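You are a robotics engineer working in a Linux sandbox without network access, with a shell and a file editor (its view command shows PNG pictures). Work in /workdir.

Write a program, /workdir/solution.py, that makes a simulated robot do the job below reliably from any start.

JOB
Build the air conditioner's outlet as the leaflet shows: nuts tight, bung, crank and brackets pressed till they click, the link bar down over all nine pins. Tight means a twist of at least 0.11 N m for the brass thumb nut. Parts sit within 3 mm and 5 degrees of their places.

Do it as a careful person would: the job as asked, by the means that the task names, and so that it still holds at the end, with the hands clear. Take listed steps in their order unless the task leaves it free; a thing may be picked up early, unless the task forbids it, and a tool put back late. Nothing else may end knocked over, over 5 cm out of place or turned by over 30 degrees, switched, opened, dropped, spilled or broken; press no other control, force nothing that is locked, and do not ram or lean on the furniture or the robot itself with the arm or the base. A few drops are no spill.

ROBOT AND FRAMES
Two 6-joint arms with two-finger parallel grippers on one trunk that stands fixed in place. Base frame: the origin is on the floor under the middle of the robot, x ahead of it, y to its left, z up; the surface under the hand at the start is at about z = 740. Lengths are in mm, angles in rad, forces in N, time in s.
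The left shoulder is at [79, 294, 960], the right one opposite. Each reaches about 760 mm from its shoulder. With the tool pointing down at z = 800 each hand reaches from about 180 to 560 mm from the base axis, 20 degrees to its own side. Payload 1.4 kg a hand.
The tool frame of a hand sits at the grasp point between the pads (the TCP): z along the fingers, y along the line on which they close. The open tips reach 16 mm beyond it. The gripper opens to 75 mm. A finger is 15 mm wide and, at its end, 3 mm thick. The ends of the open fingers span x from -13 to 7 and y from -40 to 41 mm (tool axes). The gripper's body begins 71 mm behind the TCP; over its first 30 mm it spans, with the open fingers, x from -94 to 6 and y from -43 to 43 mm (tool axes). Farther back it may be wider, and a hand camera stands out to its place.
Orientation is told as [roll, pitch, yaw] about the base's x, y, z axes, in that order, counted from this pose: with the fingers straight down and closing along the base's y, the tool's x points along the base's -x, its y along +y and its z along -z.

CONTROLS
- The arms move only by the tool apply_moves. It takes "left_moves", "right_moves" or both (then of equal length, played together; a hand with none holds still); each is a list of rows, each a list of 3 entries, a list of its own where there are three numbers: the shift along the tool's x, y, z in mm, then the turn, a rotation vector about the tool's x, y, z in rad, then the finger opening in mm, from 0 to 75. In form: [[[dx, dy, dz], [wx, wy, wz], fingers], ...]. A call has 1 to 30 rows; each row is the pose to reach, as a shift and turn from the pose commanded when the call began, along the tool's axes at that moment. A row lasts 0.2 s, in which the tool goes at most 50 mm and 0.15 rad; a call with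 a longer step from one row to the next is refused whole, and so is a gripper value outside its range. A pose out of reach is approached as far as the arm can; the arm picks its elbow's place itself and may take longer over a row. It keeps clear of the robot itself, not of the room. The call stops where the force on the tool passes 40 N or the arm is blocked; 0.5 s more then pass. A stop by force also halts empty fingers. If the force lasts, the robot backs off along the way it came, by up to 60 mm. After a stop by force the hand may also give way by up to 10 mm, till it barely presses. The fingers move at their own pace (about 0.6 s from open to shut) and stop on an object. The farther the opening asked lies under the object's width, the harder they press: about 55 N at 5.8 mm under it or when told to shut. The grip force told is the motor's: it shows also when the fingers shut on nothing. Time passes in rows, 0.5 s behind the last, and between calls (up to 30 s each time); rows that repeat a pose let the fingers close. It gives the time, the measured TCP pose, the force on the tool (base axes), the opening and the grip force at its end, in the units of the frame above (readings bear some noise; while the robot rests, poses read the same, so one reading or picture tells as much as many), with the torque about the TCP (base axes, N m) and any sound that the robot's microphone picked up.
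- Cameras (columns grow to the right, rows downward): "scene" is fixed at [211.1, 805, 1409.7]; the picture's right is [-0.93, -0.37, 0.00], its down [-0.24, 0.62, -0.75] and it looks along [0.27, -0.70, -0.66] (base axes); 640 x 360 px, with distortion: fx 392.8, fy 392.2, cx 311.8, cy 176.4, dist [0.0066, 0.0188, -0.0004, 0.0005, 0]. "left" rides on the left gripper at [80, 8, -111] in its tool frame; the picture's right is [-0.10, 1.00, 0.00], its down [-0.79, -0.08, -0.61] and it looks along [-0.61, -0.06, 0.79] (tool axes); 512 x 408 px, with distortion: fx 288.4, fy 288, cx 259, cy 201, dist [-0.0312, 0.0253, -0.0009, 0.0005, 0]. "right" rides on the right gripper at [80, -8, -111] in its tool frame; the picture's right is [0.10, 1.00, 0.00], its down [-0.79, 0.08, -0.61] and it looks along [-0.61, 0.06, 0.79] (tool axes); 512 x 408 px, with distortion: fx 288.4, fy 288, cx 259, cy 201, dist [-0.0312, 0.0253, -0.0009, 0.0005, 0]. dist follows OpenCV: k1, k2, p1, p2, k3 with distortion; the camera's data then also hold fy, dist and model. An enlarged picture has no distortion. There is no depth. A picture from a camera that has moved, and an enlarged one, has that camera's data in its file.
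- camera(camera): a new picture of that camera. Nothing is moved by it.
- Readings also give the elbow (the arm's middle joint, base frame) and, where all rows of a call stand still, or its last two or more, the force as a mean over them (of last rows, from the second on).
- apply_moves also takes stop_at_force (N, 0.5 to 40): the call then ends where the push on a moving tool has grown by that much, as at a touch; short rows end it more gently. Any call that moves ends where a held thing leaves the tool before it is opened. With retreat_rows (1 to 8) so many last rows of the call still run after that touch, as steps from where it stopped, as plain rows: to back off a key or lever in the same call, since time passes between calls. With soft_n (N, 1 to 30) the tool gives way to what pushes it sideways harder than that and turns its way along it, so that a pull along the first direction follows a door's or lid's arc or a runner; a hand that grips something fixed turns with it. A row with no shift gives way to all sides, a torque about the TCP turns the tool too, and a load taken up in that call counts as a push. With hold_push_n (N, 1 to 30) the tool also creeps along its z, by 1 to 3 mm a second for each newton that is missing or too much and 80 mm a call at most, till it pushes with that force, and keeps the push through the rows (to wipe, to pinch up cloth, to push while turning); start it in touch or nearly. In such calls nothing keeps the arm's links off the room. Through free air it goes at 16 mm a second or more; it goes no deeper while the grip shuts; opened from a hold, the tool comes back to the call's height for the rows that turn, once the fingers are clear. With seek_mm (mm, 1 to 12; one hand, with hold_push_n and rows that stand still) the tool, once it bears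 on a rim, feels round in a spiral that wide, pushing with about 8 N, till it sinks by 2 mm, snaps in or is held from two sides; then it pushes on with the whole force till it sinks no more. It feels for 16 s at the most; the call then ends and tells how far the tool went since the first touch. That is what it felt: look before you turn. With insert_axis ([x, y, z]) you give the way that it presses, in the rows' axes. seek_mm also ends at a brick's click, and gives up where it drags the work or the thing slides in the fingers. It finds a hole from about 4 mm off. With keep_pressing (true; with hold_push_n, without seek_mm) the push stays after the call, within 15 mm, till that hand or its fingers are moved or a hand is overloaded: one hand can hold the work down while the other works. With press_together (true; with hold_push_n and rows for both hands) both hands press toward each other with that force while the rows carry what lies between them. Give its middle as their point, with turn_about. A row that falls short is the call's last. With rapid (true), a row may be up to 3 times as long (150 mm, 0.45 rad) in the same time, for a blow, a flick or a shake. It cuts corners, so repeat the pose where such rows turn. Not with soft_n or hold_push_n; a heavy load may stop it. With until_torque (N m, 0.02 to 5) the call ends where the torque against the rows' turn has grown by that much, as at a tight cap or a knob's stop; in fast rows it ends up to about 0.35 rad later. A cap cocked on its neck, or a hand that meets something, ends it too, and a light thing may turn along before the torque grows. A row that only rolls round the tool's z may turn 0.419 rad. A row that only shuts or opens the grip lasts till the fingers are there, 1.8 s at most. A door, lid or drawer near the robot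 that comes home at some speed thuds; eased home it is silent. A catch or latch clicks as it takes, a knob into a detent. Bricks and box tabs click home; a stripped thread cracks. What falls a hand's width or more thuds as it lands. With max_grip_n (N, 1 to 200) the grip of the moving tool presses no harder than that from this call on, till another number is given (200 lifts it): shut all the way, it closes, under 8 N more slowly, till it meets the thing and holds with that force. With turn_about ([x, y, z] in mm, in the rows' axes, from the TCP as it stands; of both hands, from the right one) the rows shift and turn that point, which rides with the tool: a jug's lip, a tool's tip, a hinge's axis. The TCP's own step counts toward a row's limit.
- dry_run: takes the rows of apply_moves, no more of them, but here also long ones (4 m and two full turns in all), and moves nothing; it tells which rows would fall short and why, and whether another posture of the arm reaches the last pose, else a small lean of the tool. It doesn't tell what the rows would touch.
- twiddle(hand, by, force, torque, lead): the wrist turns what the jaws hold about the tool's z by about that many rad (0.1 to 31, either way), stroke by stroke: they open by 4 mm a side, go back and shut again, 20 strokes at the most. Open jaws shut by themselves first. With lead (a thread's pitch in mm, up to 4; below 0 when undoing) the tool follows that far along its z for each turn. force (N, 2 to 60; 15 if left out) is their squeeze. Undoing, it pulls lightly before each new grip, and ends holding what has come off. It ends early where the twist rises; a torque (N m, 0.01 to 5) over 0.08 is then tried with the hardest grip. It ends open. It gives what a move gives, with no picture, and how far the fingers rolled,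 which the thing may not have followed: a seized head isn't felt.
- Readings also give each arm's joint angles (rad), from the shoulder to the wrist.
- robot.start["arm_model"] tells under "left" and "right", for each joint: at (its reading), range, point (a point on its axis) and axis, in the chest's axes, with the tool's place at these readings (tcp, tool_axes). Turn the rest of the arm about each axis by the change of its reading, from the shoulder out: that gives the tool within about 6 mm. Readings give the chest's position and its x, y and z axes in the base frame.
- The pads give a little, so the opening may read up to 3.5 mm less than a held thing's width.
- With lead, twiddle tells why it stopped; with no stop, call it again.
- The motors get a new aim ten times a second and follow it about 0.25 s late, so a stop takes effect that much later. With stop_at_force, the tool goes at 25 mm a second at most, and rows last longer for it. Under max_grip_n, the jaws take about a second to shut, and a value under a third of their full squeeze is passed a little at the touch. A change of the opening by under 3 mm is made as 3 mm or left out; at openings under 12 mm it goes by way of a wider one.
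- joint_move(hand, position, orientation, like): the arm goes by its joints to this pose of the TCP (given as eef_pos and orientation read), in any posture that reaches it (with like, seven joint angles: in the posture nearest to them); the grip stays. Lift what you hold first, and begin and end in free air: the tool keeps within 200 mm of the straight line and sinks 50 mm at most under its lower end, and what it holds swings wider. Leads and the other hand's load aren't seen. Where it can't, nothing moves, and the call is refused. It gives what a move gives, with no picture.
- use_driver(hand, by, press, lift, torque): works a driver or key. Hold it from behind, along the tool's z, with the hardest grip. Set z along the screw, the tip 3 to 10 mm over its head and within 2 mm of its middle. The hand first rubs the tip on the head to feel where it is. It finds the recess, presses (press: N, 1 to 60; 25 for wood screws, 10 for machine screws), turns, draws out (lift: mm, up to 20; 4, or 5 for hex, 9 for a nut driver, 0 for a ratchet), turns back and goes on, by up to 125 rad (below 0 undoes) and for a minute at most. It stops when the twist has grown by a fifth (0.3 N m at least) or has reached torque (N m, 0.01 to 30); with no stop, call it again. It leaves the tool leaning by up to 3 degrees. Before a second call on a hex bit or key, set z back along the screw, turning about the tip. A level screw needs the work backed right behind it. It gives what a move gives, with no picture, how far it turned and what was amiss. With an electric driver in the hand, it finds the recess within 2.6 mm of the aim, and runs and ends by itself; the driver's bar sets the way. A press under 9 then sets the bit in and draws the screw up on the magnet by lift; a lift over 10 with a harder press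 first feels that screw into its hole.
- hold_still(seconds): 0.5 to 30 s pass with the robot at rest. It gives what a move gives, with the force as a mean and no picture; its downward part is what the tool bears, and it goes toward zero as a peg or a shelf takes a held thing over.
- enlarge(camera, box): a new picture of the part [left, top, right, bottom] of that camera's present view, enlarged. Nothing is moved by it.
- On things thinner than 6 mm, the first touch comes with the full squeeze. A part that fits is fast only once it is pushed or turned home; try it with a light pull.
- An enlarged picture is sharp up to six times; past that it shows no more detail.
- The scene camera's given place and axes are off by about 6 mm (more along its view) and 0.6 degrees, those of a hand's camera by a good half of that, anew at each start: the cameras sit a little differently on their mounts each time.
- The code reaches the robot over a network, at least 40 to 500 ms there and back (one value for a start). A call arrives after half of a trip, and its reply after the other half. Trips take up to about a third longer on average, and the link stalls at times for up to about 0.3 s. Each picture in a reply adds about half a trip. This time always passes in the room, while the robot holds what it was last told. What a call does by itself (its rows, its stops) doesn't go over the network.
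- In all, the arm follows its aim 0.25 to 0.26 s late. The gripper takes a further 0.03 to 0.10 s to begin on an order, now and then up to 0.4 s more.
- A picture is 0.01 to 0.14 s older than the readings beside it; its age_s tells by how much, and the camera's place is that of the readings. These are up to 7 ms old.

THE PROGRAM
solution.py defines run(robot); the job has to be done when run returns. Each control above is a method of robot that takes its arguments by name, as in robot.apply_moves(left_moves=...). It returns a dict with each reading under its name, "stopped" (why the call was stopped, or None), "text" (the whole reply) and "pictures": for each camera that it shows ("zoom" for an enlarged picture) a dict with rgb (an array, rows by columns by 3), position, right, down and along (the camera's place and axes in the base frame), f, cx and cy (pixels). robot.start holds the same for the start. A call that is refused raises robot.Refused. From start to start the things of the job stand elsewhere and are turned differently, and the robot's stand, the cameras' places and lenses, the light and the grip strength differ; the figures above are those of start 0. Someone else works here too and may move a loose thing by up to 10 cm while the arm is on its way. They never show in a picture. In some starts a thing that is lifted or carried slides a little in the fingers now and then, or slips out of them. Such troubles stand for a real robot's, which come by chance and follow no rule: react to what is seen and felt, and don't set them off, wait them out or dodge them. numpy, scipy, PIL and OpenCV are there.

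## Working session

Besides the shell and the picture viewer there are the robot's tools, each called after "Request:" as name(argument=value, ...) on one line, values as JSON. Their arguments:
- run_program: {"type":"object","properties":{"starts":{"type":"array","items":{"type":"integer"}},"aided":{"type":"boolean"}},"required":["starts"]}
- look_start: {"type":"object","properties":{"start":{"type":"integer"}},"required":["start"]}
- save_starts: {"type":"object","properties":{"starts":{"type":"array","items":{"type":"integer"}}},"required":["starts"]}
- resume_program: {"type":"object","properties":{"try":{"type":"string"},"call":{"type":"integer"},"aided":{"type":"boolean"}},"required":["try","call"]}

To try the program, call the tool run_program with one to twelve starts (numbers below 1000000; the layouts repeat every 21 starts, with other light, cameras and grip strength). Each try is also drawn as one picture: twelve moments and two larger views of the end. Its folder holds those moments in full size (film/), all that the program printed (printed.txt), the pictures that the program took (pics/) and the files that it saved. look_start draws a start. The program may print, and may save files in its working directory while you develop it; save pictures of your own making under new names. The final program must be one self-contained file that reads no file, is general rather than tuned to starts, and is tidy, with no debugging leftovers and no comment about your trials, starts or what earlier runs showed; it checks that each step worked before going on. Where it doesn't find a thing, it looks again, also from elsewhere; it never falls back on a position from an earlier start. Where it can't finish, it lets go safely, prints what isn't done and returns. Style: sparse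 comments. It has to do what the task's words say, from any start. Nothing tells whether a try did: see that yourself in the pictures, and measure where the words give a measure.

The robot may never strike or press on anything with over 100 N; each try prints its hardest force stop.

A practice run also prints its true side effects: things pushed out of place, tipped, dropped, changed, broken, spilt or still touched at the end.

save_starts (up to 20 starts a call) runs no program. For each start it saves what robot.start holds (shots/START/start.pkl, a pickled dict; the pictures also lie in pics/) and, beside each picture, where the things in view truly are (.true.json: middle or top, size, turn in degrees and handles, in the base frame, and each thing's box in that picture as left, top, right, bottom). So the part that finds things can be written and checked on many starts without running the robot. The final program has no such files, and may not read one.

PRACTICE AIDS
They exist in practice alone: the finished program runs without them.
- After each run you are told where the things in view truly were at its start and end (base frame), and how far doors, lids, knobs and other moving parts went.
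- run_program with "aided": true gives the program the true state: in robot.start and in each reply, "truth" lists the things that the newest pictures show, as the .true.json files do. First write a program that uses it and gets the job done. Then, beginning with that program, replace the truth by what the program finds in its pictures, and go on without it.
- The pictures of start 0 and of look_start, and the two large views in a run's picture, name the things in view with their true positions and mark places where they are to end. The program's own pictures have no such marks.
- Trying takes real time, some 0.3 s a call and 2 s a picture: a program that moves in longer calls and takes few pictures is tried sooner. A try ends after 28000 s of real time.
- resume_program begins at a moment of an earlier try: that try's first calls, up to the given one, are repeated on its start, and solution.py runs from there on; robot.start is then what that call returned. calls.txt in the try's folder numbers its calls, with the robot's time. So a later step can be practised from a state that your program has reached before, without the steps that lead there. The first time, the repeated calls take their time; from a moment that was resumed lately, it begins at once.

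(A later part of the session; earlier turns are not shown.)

```bash
cd /workdir && cat src/job.py
```

```text
# ---------------------------------------------------------------- the job

PARKED = ((220, 500, 990), 30)
FINGER_VIEWS = (((420, 100, 900), -10, 10), ((400, 200, 900), -30, 10), ((440, 40, 900), -20, 20))
SURVEY = (((400, 150, 980), -10, 10), ((480, 40, 1000), -50, 20, 20), ((450, 250, 1000), -60, 10, 10),
          ((400, 170, 990), -80, -10, 10), ((310, 240, 990), -40), ((215, 200, 980), -90),
          ((420, 440, 1010), -80, -20, 10), ((460, 390, 990), 110, -10, -10), ((370, 320, 980), 120, 0, -10),
          ((215, 330, 980), 90))
SNAP_TRAVEL = {BUNG: 4.5, CRANK: 3.0, BRACKET: 3.0}
NUDGES = ((0, 0), (0, 0), (0, 0), (1, 0), (-1, 0), (0, 1), (0, -1), (0, 0))
# Sideways shift and rise, counted from the rim, of a part that feels for its hole.
SPIRAL = ([((0.5 + i / 18) * circle(1, 6)[i % 6], 0.5 - i / 8) for i in range(24)] +
          [(np.zeros(2), z) for z in (-3, -3.7, -4.4, -5, -5.1, -5)])
AXES = np.vstack([np.eye(3), -np.eye(3)])
Task = collections.namedtuple('Task', 'kind seat entry')
TASKS = [Task(kind, seat, entry) for kind, seats, entry in STEPS for seat in seats]


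class Trouble(Exception):
    """Something didn't go as it was meant to."""


def mirrored(hand, p, yaw, pitch=0, roll=0):
    s = SIDE[hand]
    return aimed((p[0], p[1] * s, p[2]), yaw * s, pitch, roll * s)


def surroundings(kind, T, margin):
    box = np.stack(np.meshgrid(*zip(kind.low - margin, kind.high + margin)), -1).reshape(-1, 3)
    return apply(T, box)


def misfit(kind, T, goal):
    """How far the part's foot lies beside its goal and over it, each at worst."""
    foot = level(oblong(kind.low[0], kind.high[0], kind.low[1], kind.high[1]) * (1 if kind in (BAR, LOUVRE) else 0.5), 0)
    d = apply(T, foot) - apply(goal, foot)
    return np.hypot(d[:, 0], d[:, 1]).max(), d[:, 2].max()


def in_place(kind, T, seat):
    d = inv(seat) @ T
    yaw = wrap(heading(d) / DEG, kind.turn) if kind.turn else 0
    beside, over = misfit(kind, d, rot_z(heading(d) - yaw * DEG))
    return beside < 2.7 and over < 2.5 + LEFT_AT[NUT] * (kind is NUT) and abs(yaw) < 4 and tilt(d) < 4.5 * DEG


class Job:
    def __init__(self, robot):
        self.belief = Belief(robot.start)
        self.scene = Scene(self.belief)
        self.planner, self.refused = Planner(self.scene), robot.Refused
        self.arms = {hand: Arm(robot, hand, self.belief) for hand in SIDE}
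        self.busy = sorted(SIDE, key=lambda hand: abs(self.arms[hand].read[1, 3]))

    # ------------------------------------------------------------ getting about

    def use(self, hand):
        """That arm, with the other one out of its way."""
        for other in [h for h in self.busy if h != hand]:
            self.travel(self.arms[other], mirrored(other, *PARKED), 75)
            self.busy.remove(other)
        self.busy = [hand] * (hand is not None)
        return self.arms.get(hand)

    def travel(self, arm, T, opening=None):
        for _ in range(3):
            way = self.planner.way(arm, T, opening or 0)
            if arm.swing(way[:-1]) and arm.swing(way[-1:], 4, opening):
                return arm.trim()
            if arm.held:
                self.check_load(arm)
        raise Trouble('the arm was stopped on its way')

    def go(self, arm, T, step, stir=0, **how):
        if not arm.line(T, step, stir, **how):
            if arm.held:
                self.check_load(arm)
            raise Trouble('the arm was stopped')

    def hover(self, arm, T, step=6, **how):
        self.go(arm, T, step, 6, **how)
        if arm.force[2] < 4:
            arm.trim()

    def hit(self, arm, T):
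        """Brings the tool to T, and rather a little too low than too high."""
        lower = 0.0
        for _ in range(4):
            miss = (arm.pose() - T)[:3, 3]
            if np.hypot(*miss[:2]) < 0.9 and -1.5 < miss[2] < 0.4 + lower / 2:
                return
            lower = np.clip(lower + 0.6 * miss[2], 0, 1.5)
            self.go(arm, raised(T, -lower), 2, 5)

    # ------------------------------------------------------------ looking

    def calibrate(self, arm):
        for view in FINGER_VIEWS:
            self.travel(arm, mirrored(arm.hand, *view), 75)
            views = [arm.look()] + [arm.look(apply(arm.pose(), [(0, y, 4)]), 4) for y in (-38, 38)]
            if self.belief.match_fingers(arm.hand, views):
                return
        raise Trouble('the fingers do not show in their camera')

    def survey(self, first=False):
        views = []
        for hand in sorted(SIDE, key=lambda h: h not in self.busy):
            arm = self.use(hand)
            if first:
                self.calibrate(arm)
            for view in SURVEY:
                self.travel(arm, mirrored(hand, *view), 75)
                views.append(arm.look())
        self.scene.study(views)
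        if self.scene.base is None:
            raise Trouble('the base was not found')

    def approach(self, hand, p, which=0):
        """Brings a camera, if it can be that hand's, close to p."""
        for hand in sorted(SIDE, key=lambda h: h != hand):
            Ts = self.planner.vantages(hand, p)
            if len(Ts):
                arm = self.use(hand)
                self.travel(arm, Ts[min(which * 7, len(Ts) - 1)], 75)
                return arm
        raise Trouble('no camera gets near enough')

    def spot(self, view, board, slip=None):
        """Whether the board shows in the picture; where the louvre hides the base, the link bar stands in for it."""
        good = False
        if view.load and view.load.kind is LOUVRE and board.kind is BASE:
            for bar in [t for t in self.scene.all(BAR) if t.seat is not None]:
                self.belief.put(bar, board.T @ bar.seat, (0.7, 0.5, 0.5, 1, 0.2, 0.15), board.T, board)
                good = self.scene.see(view, bar, 0.7).good
                self.belief.forget(bar)
        return self.scene.see(view, board, 0.6, None if good else slip).good or good

    def sight(self, arm, board):
        """Makes sure of where the base or a block lies; says whether it is about where it was."""
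        self.belief.loosen(board, (1.5, 1.5, 0, 0, 0, 0.5))
        if self.spot(arm.look(), board, (8, 8, 0, 0, 0, 3)):
            return True
        for view in SURVEY[:4]:
            self.travel(arm, mirrored(arm.hand, *view))
            view = arm.look()
            if self.scene.find_large(board.kind, [view], 0.6) and self.scene.see(view, board, 0.65).good:
                break
        return False

    def expect(self, arm, board):
        if board and not self.sight(arm, board):
            raise Trouble('the %s does not lie as it did' % board.kind.name)

    def inspect(self, thing, hand):
        """Makes sure where and how a loose part lies."""
        kind = thing.kind
        for which in range(2):
            arm = self.approach(hand, thing.middle(), which)
            view = arm.look()
            self.scene.review(view)
            if thing not in self.scene.things:
                break
            if kind in SMALL:
                view = arm.look(thing.middle() + (kind.radius + 18) * AXES, 4)
            if thing.lodged or kind not in SMALL:
                self.belief.loosen(thing, (2, 2, 0.2, 0.3, 0.3, 4) if kind in SMALL else (4, 4, 1, 0.5, 0.3, 1))
                if self.scene.see(view, thing, 0.7).good:
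                    return
            if kind in SMALL and self.scene.examine(view, thing):
                return
        self.scene.mistaken.append((kind, thing.middle()))
        self.scene.forget(thing)
        raise Trouble('the %s is not where it seemed to be' % kind.name)

    def search(self, kind, near):
        """Looks for a missing part, first around the given places."""
        for p in near:
            if not self.scene.loose(kind):
                view = self.approach(nearest_hand(p), p, 3).look()
                self.scene.review(view)
                if kind not in SMALL:
                    self.scene.find_large(kind, [view], 0.7)
        if not self.scene.loose(kind):
            self.survey()

    def check_load(self, arm, view=None):
        """Sees how the part sits in the fingers now."""
        thing = arm.held
        if arm.dropped or arm.width < arm.grip_width / 2:
            self.belief.reframe(thing, arm.hand, arm.q, arm.pose(), False)
            self.scene.forget(thing)
            arm.held = None
            arm.line(raised(arm.pose(), 30), 8, 2)
            raise Trouble('the %s has slipped out of the fingers' % thing.kind.name)
        view = view or arm.look(surroundings(thing.kind, arm.pose() @ thing.T, 8))
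        self.belief.loosen(thing, (0.15, 0.05, 0.15, 0.1, 0.4, 0.1), np.zeros(3))
        self.scene.see(view, thing, 0.5, (3, 0.3, 3, 1, 8, 1))

    def read_seat(self, arm, thing, guess):
        """Where the part sits on the base as this camera sees it, or None if it doesn't show there."""
        base, kind = self.scene.base, thing.kind
        view = arm.look(surroundings(kind, base.T @ guess, 16), 4)
        self.scene.see(view, base, 0.6)
        spread = (1.5, 1.5, 3, 1.5, 1.5, 4 if kind.turn else 0.1) if kind in SMALL else (1.5, 1.5, 3, 2, 0.8, 0.4)
        self.belief.put(thing, base.T @ guess, spread, base.T, base)
        return inv(base.T) @ thing.T if self.scene.see(view, thing, 0.6).good else None

    def measure(self, hand, thing, guess, seat):
        """The part's pose on the base; a doubtful one is looked at again from elsewhere."""
        sits = None
        for which in range(-1, 3):
            p = apply(self.scene.base.T @ guess, thing.kind.middle)
            if which >= 0 or hand in self.busy and self.arms[hand].sees(p):
                arm = self.arms[hand] if which < 0 else self.approach(hand, p, which)
                seen = self.read_seat(arm, thing, guess) if self.sight(arm, self.scene.base) else None
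                if seen is not None and (sits is not None or in_place(thing.kind, seen, seat)):
                    return seen
                sits = sits if seen is None else seen
        return sits

    # ------------------------------------------------------------ picking and placing

    def pick(self, arm, thing, leg):
        kind, grip = thing.kind, thing.T @ leg.G
        opening = self.planner.opening(thing, grip, leg.first_clear)
        clear = apply(thing.T, kind.shape.corners)[:, 2].max() - apply(grip, CLOUD)[:, 2].min() + 5
        self.travel(arm, raised(grip, clear + 25), min(leg.width + 40, 75))
        for rise in (clear, 0):
            found = self.scene.see(arm.look(surroundings(kind, thing.T, 15), 4), thing, 0.45)
            if found.shown and not found.good:
                raise Trouble('the %s does not lie as it did' % kind.name)
            if rise:
                self.hover(arm, raised(thing.T @ leg.G, rise), 12, opening=opening)
        self.go(arm, thing.T @ leg.G, 5, 6)
        self.scene.see(arm.look(surroundings(kind, thing.T, 8)), thing)
        self.hit(arm, thing.T @ leg.G)
        self.belief.reframe(thing, arm.hand, arm.q, arm.pose(), True)
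        arm.held, arm.dropped, thing.lodged = thing, False, False
        arm.fingers(0, max_grip_n=200)
        arm.grip_width = arm.width
        centre = apply(thing.T, leg.centre)
        thing.T = shift(y=-centre[1]) @ thing.T
        self.belief.loosen(thing, (0.4, 0.2, 0.4, 1, 2, 1.5), centre)
        if not -3.6 < arm.width - leg.width < 1.5 or arm.width < 0.7:
            self.release(arm, max(leg.first_clear, arm.width))
            raise Trouble('the fingers did not close on the %s' % kind.name)
        start = arm.pose()
        self.go(arm, raised(start, 14), 3.5)
        self.go(arm, raised(start, 40), 13, 2)
        self.check_load(arm)

    def release(self, arm, clear):
        thing, T = arm.held, arm.pose()
        self.belief.reframe(thing, arm.hand, arm.q, T, False)
        self.belief.loosen(thing, (1, 1, 2, 2, 2, 2 * bool(thing.kind.turn)))
        arm.held = None
        arm.fingers(self.planner.opening(thing, T, clear), 2)
        arm.line(raised(T, 35), 7, 2)

    def watch(self, arm, anchor, goal):
        """One picture of the held part together with where it is to go."""
        thing = arm.held
        view = arm.look(np.vstack([surroundings(thing.kind, T, 14) for T in (arm.pose() @ thing.T, goal)]), 3.5)
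        if anchor:
            self.spot(view, anchor)
        self.check_load(arm, view)

    def place(self, arm, site, onto):
        """Lowers the held part onto the site, or into it."""
        thing, kind, entry = arm.held, arm.held.kind, site.entry
        seated = site.anchor is self.scene.base
        clicks = seated and kind in CLICKING
        last = SNAP_TRAVEL[kind] if clicks else LEFT_AT[kind] - 0.7 if seated else 0.3

        def goal(rise=0.0, nudge=(0, 0)):
            return self.planner.world(site) @ shift(*nudge, rise) @ onto

        def aim(*how):
            return goal(*how) @ inv(thing.T)

        def offset():
            return misfit(kind, arm.pose() @ thing.T, goal())

        def depth():
            with self.belief.trial():
                self.belief.loosen(site.anchor, (2, 2, 3, 1, 1, 1), goal()[:3, 3])
                self.watch(arm, site.anchor, goal())
                beside, over = offset()
            return entry - over, beside

        if not self.planner.possible(arm, aim(last)):
            raise Trouble('the %s has turned too far in the fingers' % kind.name)
        self.travel(arm, raised(aim(), entry + 25))
        self.expect(arm, site.anchor)
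        self.watch(arm, site.anchor, goal())
        if not entry:
            self.hover(arm, raised(aim(), 8), 8)
            self.watch(arm, site.anchor, goal())
            return arm.line(raised(aim(), -0.7), 1.5, 3)
        presses = 0
        for attempt, nudge in enumerate(NUDGES):
            for _ in range(3):
                command = arm.aim(aim(entry + 3, nudge))
                self.hover(arm, aim(entry + 3, nudge))
                self.watch(arm, site.anchor, goal())
                if gap(command, arm.aim(aim(entry + 3, nudge)))[0] < 1.5 and offset()[0] < 2 + any(nudge):
                    break
            if attempt:
                arm.play([arm.aim(aim(entry + rise, aside + nudge)) for aside, rise in SPIRAL])
            arm.line(aim(entry - (5 if kind in SMALL else 8), nudge), 1.5, 3)
            sunk, beside = depth()
            if sunk > 3 or clicks and kind is BUNG and sunk > 0.3 and beside < 2.5:
                arm.line(aim(last), 2, 3)
                thing.fast = clicks and arm.press((arm.pose() @ thing.T)[:3, 3], 35, SNAP_TRAVEL[kind] + 1)
                if thing.fast or not clicks:
                    return
                presses += 1
            elif kind in SMALL and arm.force[2] > 3 and abs(sunk - 0.3) > 0.6:
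                # The part rests on the rim, so it is nearer to the camera or farther from it than it seems.
                self.belief.lift_along_ray(thing, arm.hand, arm.pose(), np.clip(0.6 * (sunk - 0.3), -1, 1))
            self.go(arm, aim(entry + 6), 3)
            self.hover(arm, arm.spun(aim(entry + 12), 0.006), 3)
            self.expect(arm, site.anchor)
            if presses > 2 or not self.planner.possible(arm, aim(last)):
                break
        raise Trouble('the %s does not go in' % kind.name)

    def put_back(self, arm, home, leg):
        try:
            self.place(arm, home, np.eye(4))
        except Trouble:
            if arm.held:
                T, corners = self.planner.world(home), arm.held.kind.shape.corners
                self.travel(arm, raised(T @ leg.G, home.entry + 30))
                height = apply(arm.pose() @ arm.held.T, corners)[:, 2].min() - apply(T, corners)[:, 2].min()
                arm.line(raised(arm.pose(), home.entry - min(height, 33 + home.entry)), 3, 3)
        if arm.held:
            self.release(arm, leg.first_clear)

    def carry(self, thing, leg):
        """One pick and place. A part that can't be placed goes back to where it was."""
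        arm, home, site = self.use(leg.hand), self.planner.home(thing), leg.site
        try:
            self.pick(arm, thing, leg)
            arm.clicked = False
            self.place(arm, site, leg.onto)
        except Trouble:
            self.planner.shun(leg)
            if arm.held:
                self.put_back(arm, home, leg)
            raise
        self.release(arm, leg.last_clear)
        thing.lodged = site.entry > 0
        if thing.lodged:
            T = self.planner.world(site)
            self.belief.put(thing, T @ leg.onto, (0.5, 0.5, 0.4, 0.4, 0.4, 2), T, site.anchor)

    # ------------------------------------------------------------ nuts

    def tighten(self, nut, seat):
        base = self.scene.base
        plan = self.planner.stroke(nut, apply(base.T @ seat, (0, 0, 9.8)))
        if plan is None:
            raise Trouble('there is no room to turn the nut')
        hand, pitch, pad, first, last = plan
        arm, height = self.use(hand), (nut.seat - seat)[2, 3]

        def stud():
            return apply(base.T @ seat, (0, 0, 0))[:2]

        def grip(yaw, at, lower=0.0):
            return aimed((*at, TABLE + seat[2, 3] + height + 9.8 - lower), yaw, pitch) @ pose(-pad)

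        def sweep(a, b, step):
            return np.linspace(a, b, math.ceil(abs(a - b) / step) + 1)[1:]

        def sight():
            nonlocal height
            self.expect(arm, base)
            sits = self.read_seat(arm, nut, raised(seat, height))
            self.belief.forget(nut)
            if sits is not None:
                height = (sits - seat)[2, 3]
            nut.seat = raised(seat, height)

        def wrench(yaws, at):
            """Turns on with the hardest grip, leaning on the nut; says whether the twist has risen far enough."""
            def leaning(yaw, push):
                q = joints(hand, arm.aim(grip(yaw, at)))
                return forward(hand, q + push * arm.leverage(q, vec(*at, TABLE + seat[2, 3])) * self.belief.flex(hand))

            before = heading(base.T)
            arm.fingers(0, max_grip_n=200)
            arm.play([leaning(yaws[0], push) for push in (3, 6, 9, 11, 12, 13, 14)])
            stopped = not arm.play([leaning(yaw, 14) for yaw in yaws], until_torque=0.18)
            twist = arm.reply[hand + '_ft_torque'][2]
            arm.fingers(NUT_OPENING, 2)
            arm.line(raised(arm.pose(), 30), 8, 2)
            self.sight(arm, base)
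            return stopped or twist > 0.24 or abs(wrap(heading(base.T) - before)) > 2.5 * DEG

        self.travel(arm, raised(grip(first, stud()), 25), NUT_OPENING)
        sight()
        at, drift, span = None, np.zeros(2), 8
        for _ in range(int(3600 / (first - last)) + 6):
            self.hover(arm, grip(first, stud()), 5)
            sight()
            self.hit(arm, grip(first, stud()))
            arm.fingers(0, max_grip_n=20)
            # A stroke that dragged the base is steered the other way next time.
            drift = drift if at is None else np.clip(drift + 0.6 * (stud() - at), -3, 3)
            at = stud()
            free = arm.play([arm.aim(grip(yaw, at - drift * (first - yaw) / (first - last), (first - yaw) / 360))
                             for yaw in sweep(first, last, 7)], until_torque=0.09)
            now = first - wrap(first - heading(arm.pose() @ DOWN) / DEG - 90, 360) - 90
            height -= (first - now) / 360
            if not free and height < 1.8 and now - span > last:
                nut.fast = wrench(sweep(now + 1.5, now - span, 1.5), at)
                if nut.fast:
                    return
                at, span = None, min(span + 4, (first - last) / 2)
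                self.travel(arm, raised(grip(first, stud()), 25))
            else:
                arm.fingers(NUT_OPENING)
                arm.play([arm.aim(grip(yaw, stud())) for yaw in sweep(now, first, 7.5)])
        raise Trouble('the nut does not come tight')

    # ------------------------------------------------------------ steps

    def occupant(self, task):
        return next((t for t in self.scene.all(task.kind) if t.seat is not None and gap(t.seat, task.seat)[0] < 12), None)

    def done(self, task):
        thing = self.occupant(task)
        return thing is not None and (thing.fast or task.kind not in CLICKING + (NUT,))

    def target(self, task):
        """The task's seat; the crank's follows the motor, which has some play on its studs."""
        motor = self.occupant(TASKS[1])
        if task.kind is CRANK and motor:
            self.settle(nearest_hand(motor.middle()), motor, motor.seat, motor.seat)
            return shift(*motor.seat[:2, 3], task.seat[2, 3])
        return task.seat

    def settle(self, hand, thing, guess, seat):
        """Measures a part on the base, and counts it as fitted or as loose."""
        thing.seat = guess
        sits = self.measure(hand, thing, guess, seat)
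        held_fast = thing.fast or thing.kind is MOTOR and any(nut.fast for nut in self.scene.all(NUT))
        if not held_fast and (sits is None or not in_place(thing.kind, sits, seat)):
            thing.seat, thing.lodged = None, sits is not None
            self.belief.put(thing, self.scene.base.T @ (guess if sits is None else sits), (1, 1, 1, 1, 1, 2), on=self.scene.base)
            raise Trouble('the %s does not sit in its place' % thing.kind.name)
        thing.seat = guess if sits is None else sits
        self.belief.forget(thing)

    def choose(self, kind, goal):
        """The loose part that is easiest to bring there, and a hand to look at it."""
        options = []
        for thing in self.scene.loose(kind):
            leg = self.planner.leg(thing, goal, detours=False)
            far = gap(thing.T, self.planner.world(goal))[0]
            options.append(((leg.cost if leg else 50) + far / 500, thing, leg.hand if leg else nearest_hand(thing.middle())))
        return min(options, key=lambda o: o[0])[1:]

    def fit(self, task):
        kind, thing, near, troubles = task.kind, None, [], 0
        goal = Site(self.target(task), self.scene.base, task.entry, 0)
        spare = [t.seat for t in TASKS if t.kind is kind and t is not task and not self.occupant(t)]
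        self.planner.shunned.clear()
        for _ in range(14):
            try:
                if kind is NUT and self.occupant(task):
                    self.tighten(self.occupant(task), task.seat)
                if self.done(task) or troubles > 5:
                    break
                if thing not in self.scene.things:
                    self.search(kind, near)
                    if not self.scene.loose(kind):
                        break
                    thing, hand = self.choose(kind, goal)
                near = [thing.middle()]
                self.inspect(thing, hand)
                leg = self.planner.leg(thing, goal, spare)
                if leg is None:
                    raise Trouble('no grip reaches the %s and its place' % kind.name)
                hand = leg.hand
                try:
                    self.carry(thing, leg)
                finally:
                    near.insert(0, vec(*thing.middle()[:2], TABLE))
                if leg.site is goal:
                    self.settle(hand, thing, raised(goal.T @ leg.onto, LEFT_AT[NUT] * (kind is NUT)), task.seat)
            except Trouble as trouble:
                print('again:', trouble)
                troubles += 1
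        return self.done(task)

    def recheck(self, kind):
        """Parts that only stand in their holes may have been turned or lifted since."""
        for task in [t for t in TASKS if t.kind is kind]:
            thing = self.occupant(task)
            try:
                self.settle(self.busy[0], thing, thing.seat, task.seat)
            except Trouble as trouble:
                print('again:', trouble)
                if not self.fit(task):
                    return False
        return True

    def run(self):
        try:
            self.use(None)
            self.survey(True)
            for task in TASKS:
                if task.kind is BAR and not self.recheck(VANE) or not self.fit(task):
                    break
        except (Trouble, self.refused) as trouble:
            print('stopped:', trouble)
        for task in TASKS:
            if not self.done(task):
                print('not done:', task.kind.name)
        self.use(None)


def run(robot):
    Job(robot).run()
```

```bash
cd /workdir && cat src/plan.py
```

```text
# ---------------------------------------------------------------- room for the gripper

def skin(rings, step):
    """Points on the sides of a solid."""
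    pts = []
    for a, b in zip(rings, rings[1:]):
        for t in np.linspace(0, 1, int(np.linalg.norm(b - a, axis=1).max() / step) + 2):
            ring = a + (b - a) * t
            for p, q in zip(ring, np.roll(ring, -1, 0)):
                pts += list(np.linspace(p, q, int(np.linalg.norm(q - p) / step) + 1, endpoint=False))
    return np.array(pts)


def gripper_cloud():
    """Points on the shut gripper, the side that each opens to, and the grade of berth that it needs."""
    groups = [(skin(s, (4, 7, 12)[i % 3]), 1 - 2 * (i // 3), i % 3) for i, s in enumerate(finger_solids(0))]
    bulk = [block(-96, 8, -46, 46, -92, -52), block(-96, 8, -1, 1, -53, -52), block(-75, -13, -30, 30, -195, -92),
            [level(oblong(62, 86, -22, 22), -103), level(oblong(66, 98, -22, 22), -122), level(oblong(40, 80, -22, 22), -150)],
            block(0, 60, -8, 8, -128, -116)]
    groups += [(skin(s, 15), 0, 2) for s in bulk]
    return (np.vstack([g[0] for g in groups]).astype(np.float32),
            *(np.concatenate([np.full(len(g[0]), g[k]) for g in groups]) for k in (1, 2)))


CLOUD, CLOUD_SIDE, CLOUD_GRADE = gripper_cloud()
BERTHS = ((1, 0.8), (3, 2.5), (6, 7), (14, 22), (26, 28))


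class Relief:
    """The height of what stands at each place, grown by each berth (sideways, upwards)."""

    def __init__(self, things, low=(-100, -760), high=(1020, 820), floor=TABLE, extra=None):
        self.low = vec(*low)
        self.height = np.full(tuple(np.subtract(high, low)), floor, np.float32)
        for shape, T, grow in things:
            for rings, (normals, offsets) in zip(shape.solids, shape.hulls):
                normals = normals @ T[:3, :3].T
                self.add(apply(T, np.vstack(rings)), normals, offsets + normals @ T[:3, 3], grow)
            if shape is PARTS_BLOCK.shape:
                i, j = self.cells(apply(T, (*MOTOR_HOLE, 0)))
                cv2.circle(self.height, (int(j), int(i)), 14, TABLE + 4, -1)
        if extra is not None:
            self.height = np.maximum(self.height, extra(self))
        grown, maps, last = self.height, [], 0
        for aside, above in BERTHS:
            grown, last = cv2.dilate(grown, disc(aside - last)), aside
            maps.append(grown + above)
        self.maps = np.array(maps)

    def add(self, corners, normals, offsets, grow):
        at = np.clip(np.floor(corners[:, :2].min(0) - self.low - grow - 1), 0, None).astype(int)
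        to = np.clip(np.ceil(corners[:, :2].max(0) - self.low + grow + 2), 0, None).astype(int)
        part = self.height[at[0]:to[0], at[1]:to[1]]
        if part.size:
            mask = np.zeros(part.shape, np.uint8)
            cv2.fillConvexPoly(mask, cv2.convexHull(np.int32((corners[:, :2] - self.low - at)[:, ::-1] * 16)), 1, shift=4)
            top, roofs = np.full(part.shape, -1e4, np.float32), normals[:, 2] > 0.3
            planes = (offsets[roofs] - (np.argwhere(mask) + self.low + at) @ normals[roofs, :2].T) / normals[roofs, 2]
            top[mask > 0] = planes.min(1, initial=corners[:, 2].max())
            np.maximum(part, cv2.dilate(top, disc(grow)), part)

    def cells(self, pts):
        i = np.clip((pts[..., :2] - (self.low - 0.5).astype(np.float32)).astype(np.int32), 0, np.array(self.height.shape) - 1)
        return i[..., 0], i[..., 1]

    def over(self, pts, grade):
        """How far the lowest of the points lies over its berth."""
        return (pts[..., 2] - self.maps[(grade,) + self.cells(pts)]).min(-1)

    def room(self, Ts, openings, more=0, least=0):
        """The same for the gripper at each of the tool poses."""
        out = np.zeros(len(Ts))
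        grade = np.clip(CLOUD_GRADE + more, least, len(BERTHS) - 1)
        for i in range(0, len(Ts), 500):
            T = Ts[i:i + 500].astype(np.float32)
            half = (np.broadcast_to(openings, len(Ts))[i:i + 500, None, None] * CLOUD_SIDE[:, None] / 2).astype(np.float32)
            out[i:i + 500] = self.over(CLOUD @ T[:, :3, :3].transpose(0, 2, 1) + T[:, None, :3, 3] + half * T[:, None, :3, 1], grade)
        return out


# ---------------------------------------------------------------- grips

ALL_ROUND = range(0, 180, 15)
STANDING, LYING = np.eye(4), rot_y(math.pi / 2)
PADS = (((0, 0, 8.5), 0.0), ((1, 0, 12.5), 0.3), ((3, 0, 14), 0.8))
# Where a part can be held: the point between the pads, about how wide it is there,
# the headings of the closing line in the given axes, and a cost.
HOLDS = {
    BUNG: [((0, 0, 13.5), 17, STANDING, [90], 0), ((0, 0, 15), 17, STANDING, [90], 0.3)],
    NUT: [((0, 0, 9.8), 19.8, STANDING, [90], 0)],
    MOTOR: [((0, 0, z), 28.2, STANDING, range(60, 121, 10), c) for z, c in ((11, 0), (15.5, 0.6))] +
           [((0, 0, 27.5), 5, STANDING, ALL_ROUND, 2)],
    CRANK: [((0, 0, z), 13, STANDING, (0, 30, 60, 84, 96, 120, 150), 0) for z in (13, 17, 21, 29)] + [((0, 0, 17.5), 35, LYING, [0], 2)] +
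           [((x, 7.55, 32), 28.1, STANDING, [90], 1.2 + abs(x) / 3) for x in (-1, 0, 1)],
    BRACKET: [((x, 0, z), 30, STANDING, [90], abs(x) / 5) for x in (-2, 0, 2) for z in (19, 28)] +
             [((0, y, z), 11.8, STANDING, [0], c) for y, z, c in ((0, 18, 0), (10, 28, 0.5), (-10, 28, 0.5))] +
             [((x, y * s, z), w, LYING, [90 + a * s for a in angles], 2) for x in (-1.5, 1.5) for s in (1, -1)
              for y, z, w, angles in ((0, 22.6, 38.5, (30, 40)), (2.6, 18.2, 41.5, (53, 63)), (7, 17.5, 35, (90,)))],
    VANE: [((0, y, z), 2.5, STANDING, [0], abs(y) / 30) for y, z in ((2, 46), (-3, 42), (-8, 40), (-13, 38))] +
          [((0, 17, 61), 4.4, STANDING, ALL_ROUND, 1.2), ((0, -1.7, 34), 46.2, STANDING, [90], 2.5)],
    BAR: [((x, 0, z), w, STANDING, [a], c + abs(x) / 45) for x in (-111.5, -31.5, 48.5)
          for z, w, a, c in ((6, 13.9, 90, 0), (9, 23.4, 0, 0.6), (10, 23.4, 0, 1))],
    LOUVRE: [((x, 0, 1), 42, STANDING, [90], abs(x) / 40) for x in range(-100, 101, 5)]}
SPARES = (14.0, 9.0, 6.0, 4.5)
NUT_OPENING = 29.0
# How far over its seat a part may be when the fingers open.
LEFT_AT = {BUNG: -1.5, MOTOR: 1.5, NUT: 5.0, CRANK: -1.0, VANE: 1.0, BAR: 1.0, BRACKET: -1.5, LOUVRE: 1.0}


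class Grips:
    """Every way to hold a kind of part, as tool poses in the part's axes."""

    def __init__(self, kind):
        self.kind, self._clear = kind, {}
        rows = []
        for centre, nominal, axes, headings, cost in HOLDS[kind]:
            pts = kind.shape.points[np.linalg.norm(kind.shape.points - centre, axis=1) < 130]
            for yaw in [a - 90 + flip for a in headings for flip in (0, 180)[:2 if kind.turn == 360 else 1]]:
                for pitch in sorted({*range(-180, 180, 10), -135, -45, 45, 135}) if kind in SMALL else range(-50, 51, 5):
                    for pad, extra in PADS:
                        G = pose(centre) @ axes @ aimed((0, 0, 0), yaw, pitch) @ pose(-vec(*pad))
                        local = apply(inv(G), pts)
                        low, high = self.shut(local[np.abs(local[:, 1]) < nominal / 2 + 25])
                        if abs(high - low - nominal) < 1.2:
                            G = G @ shift(y=(low + high) / 2)
                            span = 2 * np.abs(local[:, 1] - (low + high) / 2).max()
                            rows.append((G, high - low, span, apply(G, pad), cost + extra))
        self.G, self.width, self.span, self.centre, self.cost = map(np.array, zip(*rows))

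    @staticmethod
    def shut(pts):
        """Where the two pads meet these points, if they do so well inside their rims and nothing else is met."""
        x, y, z = pts.T
        depth = (-54, -33, -11.4, 16)
        rim = np.minimum(np.minimum(16 - z, 7 - x), (x - np.interp(z, depth, (-96, -49, -26, -5.5))) * 0.8)
        pad = (rim > 1.2) & (z > -11)
        if not pad.any():
            return 0, 0
        low, high = y[pad].min(), y[pad].max()
        out = np.maximum(low - y, y - high)
        met = (rim > -0.6) & (z > -95) & (out > np.interp(z, (-50, -49, -33, -11.4), (-99, 3, 2, 0.5)))
        return (0, 0) if met.any() else (low, high)

    def clear(self, T):
        """For each grip, the width that the fingers must open past to come down over the part at T; inf if none will do."""
        key = tuple(np.round(T[2, :3], 2))
        if key not in self._clear:
            R = pose(R=T[:3, :3])
            Ts, clear = R @ self.G, np.full(len(self.G), np.inf)
            own = Relief([(self.kind.shape, R, 0)], (-240, -240), (240, 240), -1000)
            for widths in (self.width, self.span):
                k = np.flatnonzero((Ts[:, 2, 2] < -0.3) & (np.abs(Ts[:, 2, 1]) < 0.3) & (clear == np.inf) & (widths < 62))
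                k = k[own.room(Ts[k], widths[k] + SPARES[2]) > 0]
                clear[k] = widths[k]
            self._clear[key] = clear
        return self._clear[key]


def upright(kind, T):
    """A round part's pose, spun so that its x leans up as far as it can."""
    return T @ rot_z(math.atan2(T[2, 1], T[2, 0])) if kind.turn == 0 and abs(T[2, 2]) < 0.95 else T


def likenesses(kind):
    return [rot_z(a * DEG) for a in range(0, 360, kind.turn or 15)]


Site = collections.namedtuple('Site', 'T anchor entry cost')
Leg = collections.namedtuple('Leg', 'hand G width centre site onto cost first_clear last_clear index')


class Planner:
    """Finds grips, places to change the grip at, and ways through the air."""

    def __init__(self, scene):
        self.scene, self.belief, self.grips, self.shunned = scene, scene.belief, {}, []
        feet = Shape([rod(64, 800, 1400, root(hand)[:2]) for hand in SIDE], step=500)
        self.body = Relief([(BEAM, np.eye(4), 0), (feet, np.eye(4), 0)], high=(200, 820), floor=0)

    def relief(self, but=None):
        things = [(BEAM, np.eye(4), 0)]
        for t in sorted(self.scene.standing(but), key=lambda t: t.kind not in BOARDS):
            known = t.seat is not None or t in self.belief.things
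            things.append((t.kind.shape, t.T, 8 if t.kind is LEAFLET else 0 if known else 4))
        return Relief(things, extra=self.strange)

    def spread(self, relief, grid):
        """A map on the scene's coarse grid, brought to the relief's."""
        M = np.array([[CELL, 0, GRID_Y[0] - relief.low[1]], [0, CELL, GRID_X[0] - relief.low[0]]])
        return cv2.warpAffine(grid.astype(np.uint8), M, relief.height.shape[::-1]) > 0

    def strange(self, relief):
        """Things that are no part of the job are given a hand's width."""
        return TABLE + np.float32(45) * self.spread(relief, self.scene.strange)

    def postures(self, hand, Ts):
        x = self.belief.x[self.belief.part(hand)]
        return joints(hand, inv(about(root(hand), x[Belief.ROOT])) @ Ts) - x[:6]

    def reach(self, hand, Ts, rise=45):
        return np.minimum(slack(self.postures(hand, Ts)), slack(self.postures(hand, raised(Ts, rise))))

    def allowed(self, hand, Ts, openings):
        """Whether the robot, which goes by its own readings, takes these poses to be clear of its body."""
        ok = Ts[:, 0, 3] > 340
        k = np.flatnonzero(~ok)
        if len(k):
            read = np.array([forward(hand, q) for q in self.postures(hand, Ts[k])])
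            ok[k] = self.body.room(read, np.broadcast_to(openings, len(Ts))[k], least=2) > 0
        return ok

    def price(self, relief, hand, Ts, widths, clears, weight=1.0):
        """What it costs to hold something with each of these tool poses; inf where it can't be done."""
        ease = self.reach(hand, Ts)
        cost = weight * (np.arccos(np.clip(-Ts[:, 2, 2], -1, 1)) / 0.75) ** 2 + 8 * np.maximum(0.16 - ease, 0)
        cost[ease < 0.045] = np.inf
        for openings, more, fine in ((clears + SPARES[3], 0, np.inf), (widths, 0, np.inf), (clears + SPARES[2], 0, 1.0),
                                     (clears + SPARES[0], 0, 0.5), (clears + SPARES[1], 1, 0.7)):
            k = np.flatnonzero(cost < np.inf)
            cost[k[relief.room(Ts[k], openings[k], more) < 0]] += fine
        k = np.flatnonzero(cost < np.inf)
        cost[k[~self.allowed(hand, Ts[k], clears[k] + SPARES[0])]] = np.inf
        return cost

    def prices(self, relief, kind, T, only=None, weight=1.0):
        """For each hand and grip, the price with the part at T and which likeness of it has that."""
        grips, like = self.grips[kind], np.array(likenesses(kind))
        cost = np.full((len(SIDE), len(grips.G), len(like)), np.inf)
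        clears = np.array([grips.clear(T @ S) for S in like]).T
        for h, hand in enumerate(SIDE):
            g, s = np.nonzero((clears < np.inf) & (True if only is None else only[h][:, None]))
            if len(g) and shoulder_distance(hand, T[:3, 3]) < 800:
                cost[h, g, s] = self.price(relief, hand, T @ like[s] @ grips.G[g], grips.width[g], clears[g, s], weight)
        return cost.min(2), cost.argmin(2)

    def possible(self, arm, T):
        """Whether the tool can go there with what it holds."""
        return self.reach(arm.hand, T[None], 20)[0] > 0.005 and self.relief().room(T[None], arm.grip_width)[0] > -3.5

    def opening(self, thing, T, clear):
        """How wide the fingers may open around the part with the tool at T."""
        relief = self.relief(thing)
        return min(clear + next((s for s in SPARES if relief.room(T[None], clear + s)[0] > 0), SPARES[-1]), 75)

    def way(self, arm, goal, opening):
        """Postures that lead up, across and down to the goal."""
        relief, hand, widest = self.relief(), arm.hand, max(opening, arm.width)

        def room(Ts):
            over = relief.room(Ts, widest, 4)
            if arm.held:
                load = apply(arm.held.T, arm.held.kind.shape.points[::5])
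                over = np.minimum(over, relief.over(load @ Ts[:, :3, :3].transpose(0, 2, 1) + Ts[:, None, :3, 3], 4))
            return over

        def within(q):
            return np.clip(q, Q_LOW + 0.035, Q_HIGH - 0.035)

        ends = np.array([arm.pose(), goal])
        up, down = ([within(joints(hand, arm.aim(raised(T, rise)))) for rise in np.linspace(0, need, math.ceil(need / 25) + 1)]
                    for T, need in zip(ends, np.clip(-room(ends), 0, 150)))
        best = None
        for back, out in ((0, 0), (0.1, 0), (0, 0.25), (0.2, 0), (0.1, 0.45), (0.35, 0), (0.3, 0.45), (0.5, 0)):
            across = within(np.linspace(up[-1], down[-1], 24) - vec(0, back, out, -out / 2, 0, 0))
            read = np.array([forward(hand, q) for q in across])
            true = read @ np.array([self.belief.error(hand, q) for q in across])
            worst = min(room(true).min() + 8, self.body.room(read, widest, least=2).min())
            if slack(across).min() > -0.01 and (best is None or worst > best[0]):
                best = worst, list(across[[0, -1]]) * bool(back + out)
                if worst > 0:
                    break
        return up[1:] + (best[1] if best else []) + down[::-1]

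    def vantages(self, hand, p):
        """Tool poses from which the camera has a close, free view of p, the best first."""
        relief, eye = self.relief(), self.belief.mount(hand)[:3, 3]
        rows = [(aimed(p, yaw, pitch) @ pose(-vec(*spot)), cost + abs(pitch - 15) / 40)
                for spot, cost in (((15, 0, 70), 0), ((20, 0, 130), 0.7), ((60, 0, 200), 1.8))
                for yaw in range(-180, 180, 20) for pitch in range(-20, 61, 10)]
        Ts, cost = map(np.array, zip(*rows))
        q = self.postures(hand, Ts)
        cost += 0.25 * np.abs(q[:, 5]) + 8 * np.maximum(0.2 - slack(q), 0)
        ok = slack(q) > 0.08
        ok[ok] = relief.room(Ts[ok], 75, 3) > 0
        ok[ok] = self.allowed(hand, Ts[ok], 85)
        rays = p + ((Ts[:, :3, :3] @ eye + Ts[:, :3, 3]) - p)[:, None] * np.linspace(0.2, 1, 25)[:, None]
        cost += 2 * (relief.over(rays, 3) < -22)
        return Ts[ok][np.argsort(cost[ok])]

    def touch(self, thing, point, opening):
        """The hand and the most upright tool pose that put the fingertips on the point."""
        relief = self.relief(thing)
        yaws = range(-180, 180, 15) if not opening else [heading(thing.T) / DEG + a for a in (0, 180)]
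        Ts = np.array([aimed(point, yaw, pitch) @ shift(-1 - pitch / 12, 0, -16) for yaw in yaws for pitch in range(-30, 51, 5)])
        cost = [self.price(relief, hand, Ts, *np.full((2, len(Ts)), opening)) for hand in SIDE]
        h, i = np.unravel_index(np.argmin(cost), np.shape(cost))
        return (list(SIDE)[h], Ts[i]) if cost[h][i] < np.inf else (None, None)

    def stroke(self, nut, centre):
        """The hand, pitch, pad point and the two yaws of the longest clockwise stroke about centre."""
        relief, yaws, best = self.relief(nut), np.arange(-360, 360, 5), (0, None)
        for hand in [h for h in SIDE if shoulder_distance(h, centre) < 760]:
            for pitch in range(0, 51, 5):
                for pad, extra in PADS:
                    Ts = np.array([aimed(centre, yaw, pitch) @ pose(-vec(*pad)) for yaw in yaws[:72]])
                    ok = self.reach(hand, Ts, 25) > 0.07
                    ok[ok] = relief.room(Ts[ok], NUT_OPENING) > 0
                    edges = np.flatnonzero(np.diff(np.concatenate([[0], ok, ok, [0]]))).reshape(-1, 2)
                    for first, end in edges:
                        worth = min(yaws[end - 1] - yaws[first], 180) - 1.5 * pitch - 30 * extra + 200
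                        if worth > best[0] and end - first > 5:
                            middle, half = (yaws[end - 1] + yaws[first]) / 2, min(yaws[end - 1] - yaws[first], 180) / 2
                            best = worth, (hand, pitch, vec(*pad), middle + half, middle - half)
        return best[1]

    def clearings(self, relief, radius):
        """Flat, free spots before each arm and between them."""
        height = relief.height
        edge = cv2.dilate(height, disc(1)) > cv2.erode(height, disc(1)) + 0.3
        fit_for = self.spread(relief, self.scene.bare) & (height == TABLE)
        for thing in self.scene.things:
            if thing.kind in BOARDS:
                fit_for |= np.abs(height - thing.T[2, 3] - BOARDS[thing.kind]) < 0.4
                for x, y, r, _ in HOLLOWS.get(thing.kind, ()):
                    i, j = relief.cells(apply(thing.T, (x, y, 0)))
                    edge[i - r:i + r, j - r:j + r] = True
        free = cv2.distanceTransform((fit_for & ~edge).astype(np.uint8), cv2.DIST_L2, 3)
        away = cv2.distanceTransform((height < TABLE + 24).astype(np.uint8), cv2.DIST_L2, 3)
        cells = np.argwhere((free > radius)[::4, ::4]) * 4
        worth = np.minimum(free, radius + 15)[tuple(cells.T)] + 0.5 * np.minimum(away, 110)[tuple(cells.T)]
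        spots = []
        for wish in [(x, y * s) for x, y in ((330, 300), (450, 300), (330, 70), (450, 70)) for s in (1, -1)] * bool(len(cells)):
            i, j = cells[(worth - 0.4 * np.linalg.norm(cells + relief.low - wish, axis=1)).argmax()]
            spot = vec(*(relief.low + (i, j)), height[i, j])
            spots += [spot] * all(np.linalg.norm(spot - s) > 40 for s in spots)
        return spots

    def sites(self, relief, thing, spare_seats):
        """Where the part could be set down to be taken anew."""
        kind, sites = thing.kind, []
        yaws = [rot_z(a * DEG) for a in range(0, 360, 30)]
        if kind is VANE:
            holes = [(b, shift(x, y, 5)) for b in self.scene.all(VANE_BLOCK) for x, y in VANE_NESTS]
            for anchor, at in holes + [(self.scene.base, seat) for seat in spare_seats]:
                sites += [Site(at @ yaw, anchor, 10, 0.5) for yaw in yaws]
        if kind is BRACKET:
            sites += [Site(shift(115, y, 4.7) @ rot_z(math.pi / 2), b, 10.3, 0.3) for b in self.scene.all(PARTS_BLOCK) for y in (-25, 25)]
        rests = kind.rests[:{CRANK: 3, BRACKET: 2, MOTOR: 1, BUNG: 2, NUT: 2}.get(kind, 0)]
        level = pose(R=upright(kind, thing.T)[:3, :3])
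        if kind in SMALL and level[2, 2] < 0.7 and all(np.linalg.norm(level[2, :3] - r[2, :3]) > 0.15 for r in rests):
            rests = rests + [kind.set_down(level)]
        for spot in self.clearings(relief, 0.6 * kind.radius + 4) if rests else ():
            for rest in rests:
                stands = rest[2, 2] > 0.7
                fee = 3 if not stands and not kind.turn else 2 if stands and kind is BRACKET else 0.5
                sites += [Site(pose(spot) @ yaw @ rest, None, 0, fee)
                          for yaw in yaws[:(kind.turn // 30 or 1) if stands else None]]
        pts = kind.shape.points[::3]
        return [s for s in sites for p in [apply(self.world(s), pts)]
                if relief.over(p[p[:, 2] > p[:, 2].min() + s.entry + 3.5], 1) > 0]

    def home(self, thing):
        """The site at which the part lies now."""
        board = next((t for t, inside in self.scene.beneath(thing.middle()) if inside > 0), None)
        if board is None or board.kind is RACK:
            return Site(thing.T, None, 0, 0)
        depth = TABLE + BOARDS[board.kind] - apply(thing.T, thing.kind.shape.corners)[:, 2].min()
        return Site(inv(board.T) @ thing.T, board, depth * (depth > 5 and thing.T[2, 2] > 0.98), 0)

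    @staticmethod
    def world(site):
        return site.T if site.anchor is None else site.anchor.T @ site.T

    def shun(self, leg):
        """A grip that has failed, and those much like it, cost more from now on."""
        self.shunned.append(leg.index)

    def leg(self, thing, goal, spare_seats=(), detours=True):
        """The first pick and place of the cheapest way to bring the part to the goal."""
        kind, relief = thing.kind, self.relief(thing)
        if kind not in self.grips:
            self.grips[kind] = Grips(kind)
        grips, like = self.grips[kind], likenesses(kind)
        now, end = upright(kind, thing.T), self.world(goal)
        first, first_like = self.prices(relief, kind, now)
        last, last_like = self.prices(relief, kind, raised(end, LEFT_AT[kind]), weight=4.0 if kind in CLICKING else 2.0)
        last += 2 * grips.cost * (kind in CLICKING)
        carry = grips.cost + 2.5 + np.zeros((len(SIDE), 1))
        for h, g in self.shunned:
            carry[h] += 0.8 * (np.abs(grips.G - grips.G[g])[:, :3, :3].max((1, 2)) < 0.1)
        total, sites, there = [first + carry + last], [goal], [last_like]
        if total[0].min() > 9 and detours and first.min() < np.inf and last.min() < np.inf:
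            between = self.sites(relief, thing, spare_seats)
            for only in (np.isfinite(first) | np.isfinite(last), None):
                if between and min(t.min() for t in total) > (9 if only is not None else 18):
                    cost, which = map(np.array, zip(*[self.prices(relief, kind, self.world(s), only) for s in between]))
                    fee = np.array([s.cost + sum(gap(self.world(s), T)[0] for T in (now, end)) / 700 for s in between])[:, None, None]
                    onward = (cost + carry + last).min((1, 2), keepdims=True) + fee
                    for _ in range(2 * (only is None)):
                        onward = np.minimum(onward, (cost + carry + (cost + onward).min(0)).min((1, 2), keepdims=True) + fee)
                    total, sites, there = total + list(first + carry + cost + onward), sites + between, there + list(which)
        s, h, g = np.unravel_index(np.argmin(total), np.shape(total))
        if total[s][h, g] == np.inf:
            return None
        S, onto = inv(thing.T) @ now @ like[first_like[h, g]], like[there[s][h, g]]
        return Leg(list(SIDE)[h], S @ grips.G[g], grips.width[g], apply(S, grips.centre[g]), sites[s], onto @ inv(S),
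                   total[s][h, g], grips.clear(thing.T @ S)[g], grips.clear(self.world(sites[s]) @ onto)[g], (h, g))
```

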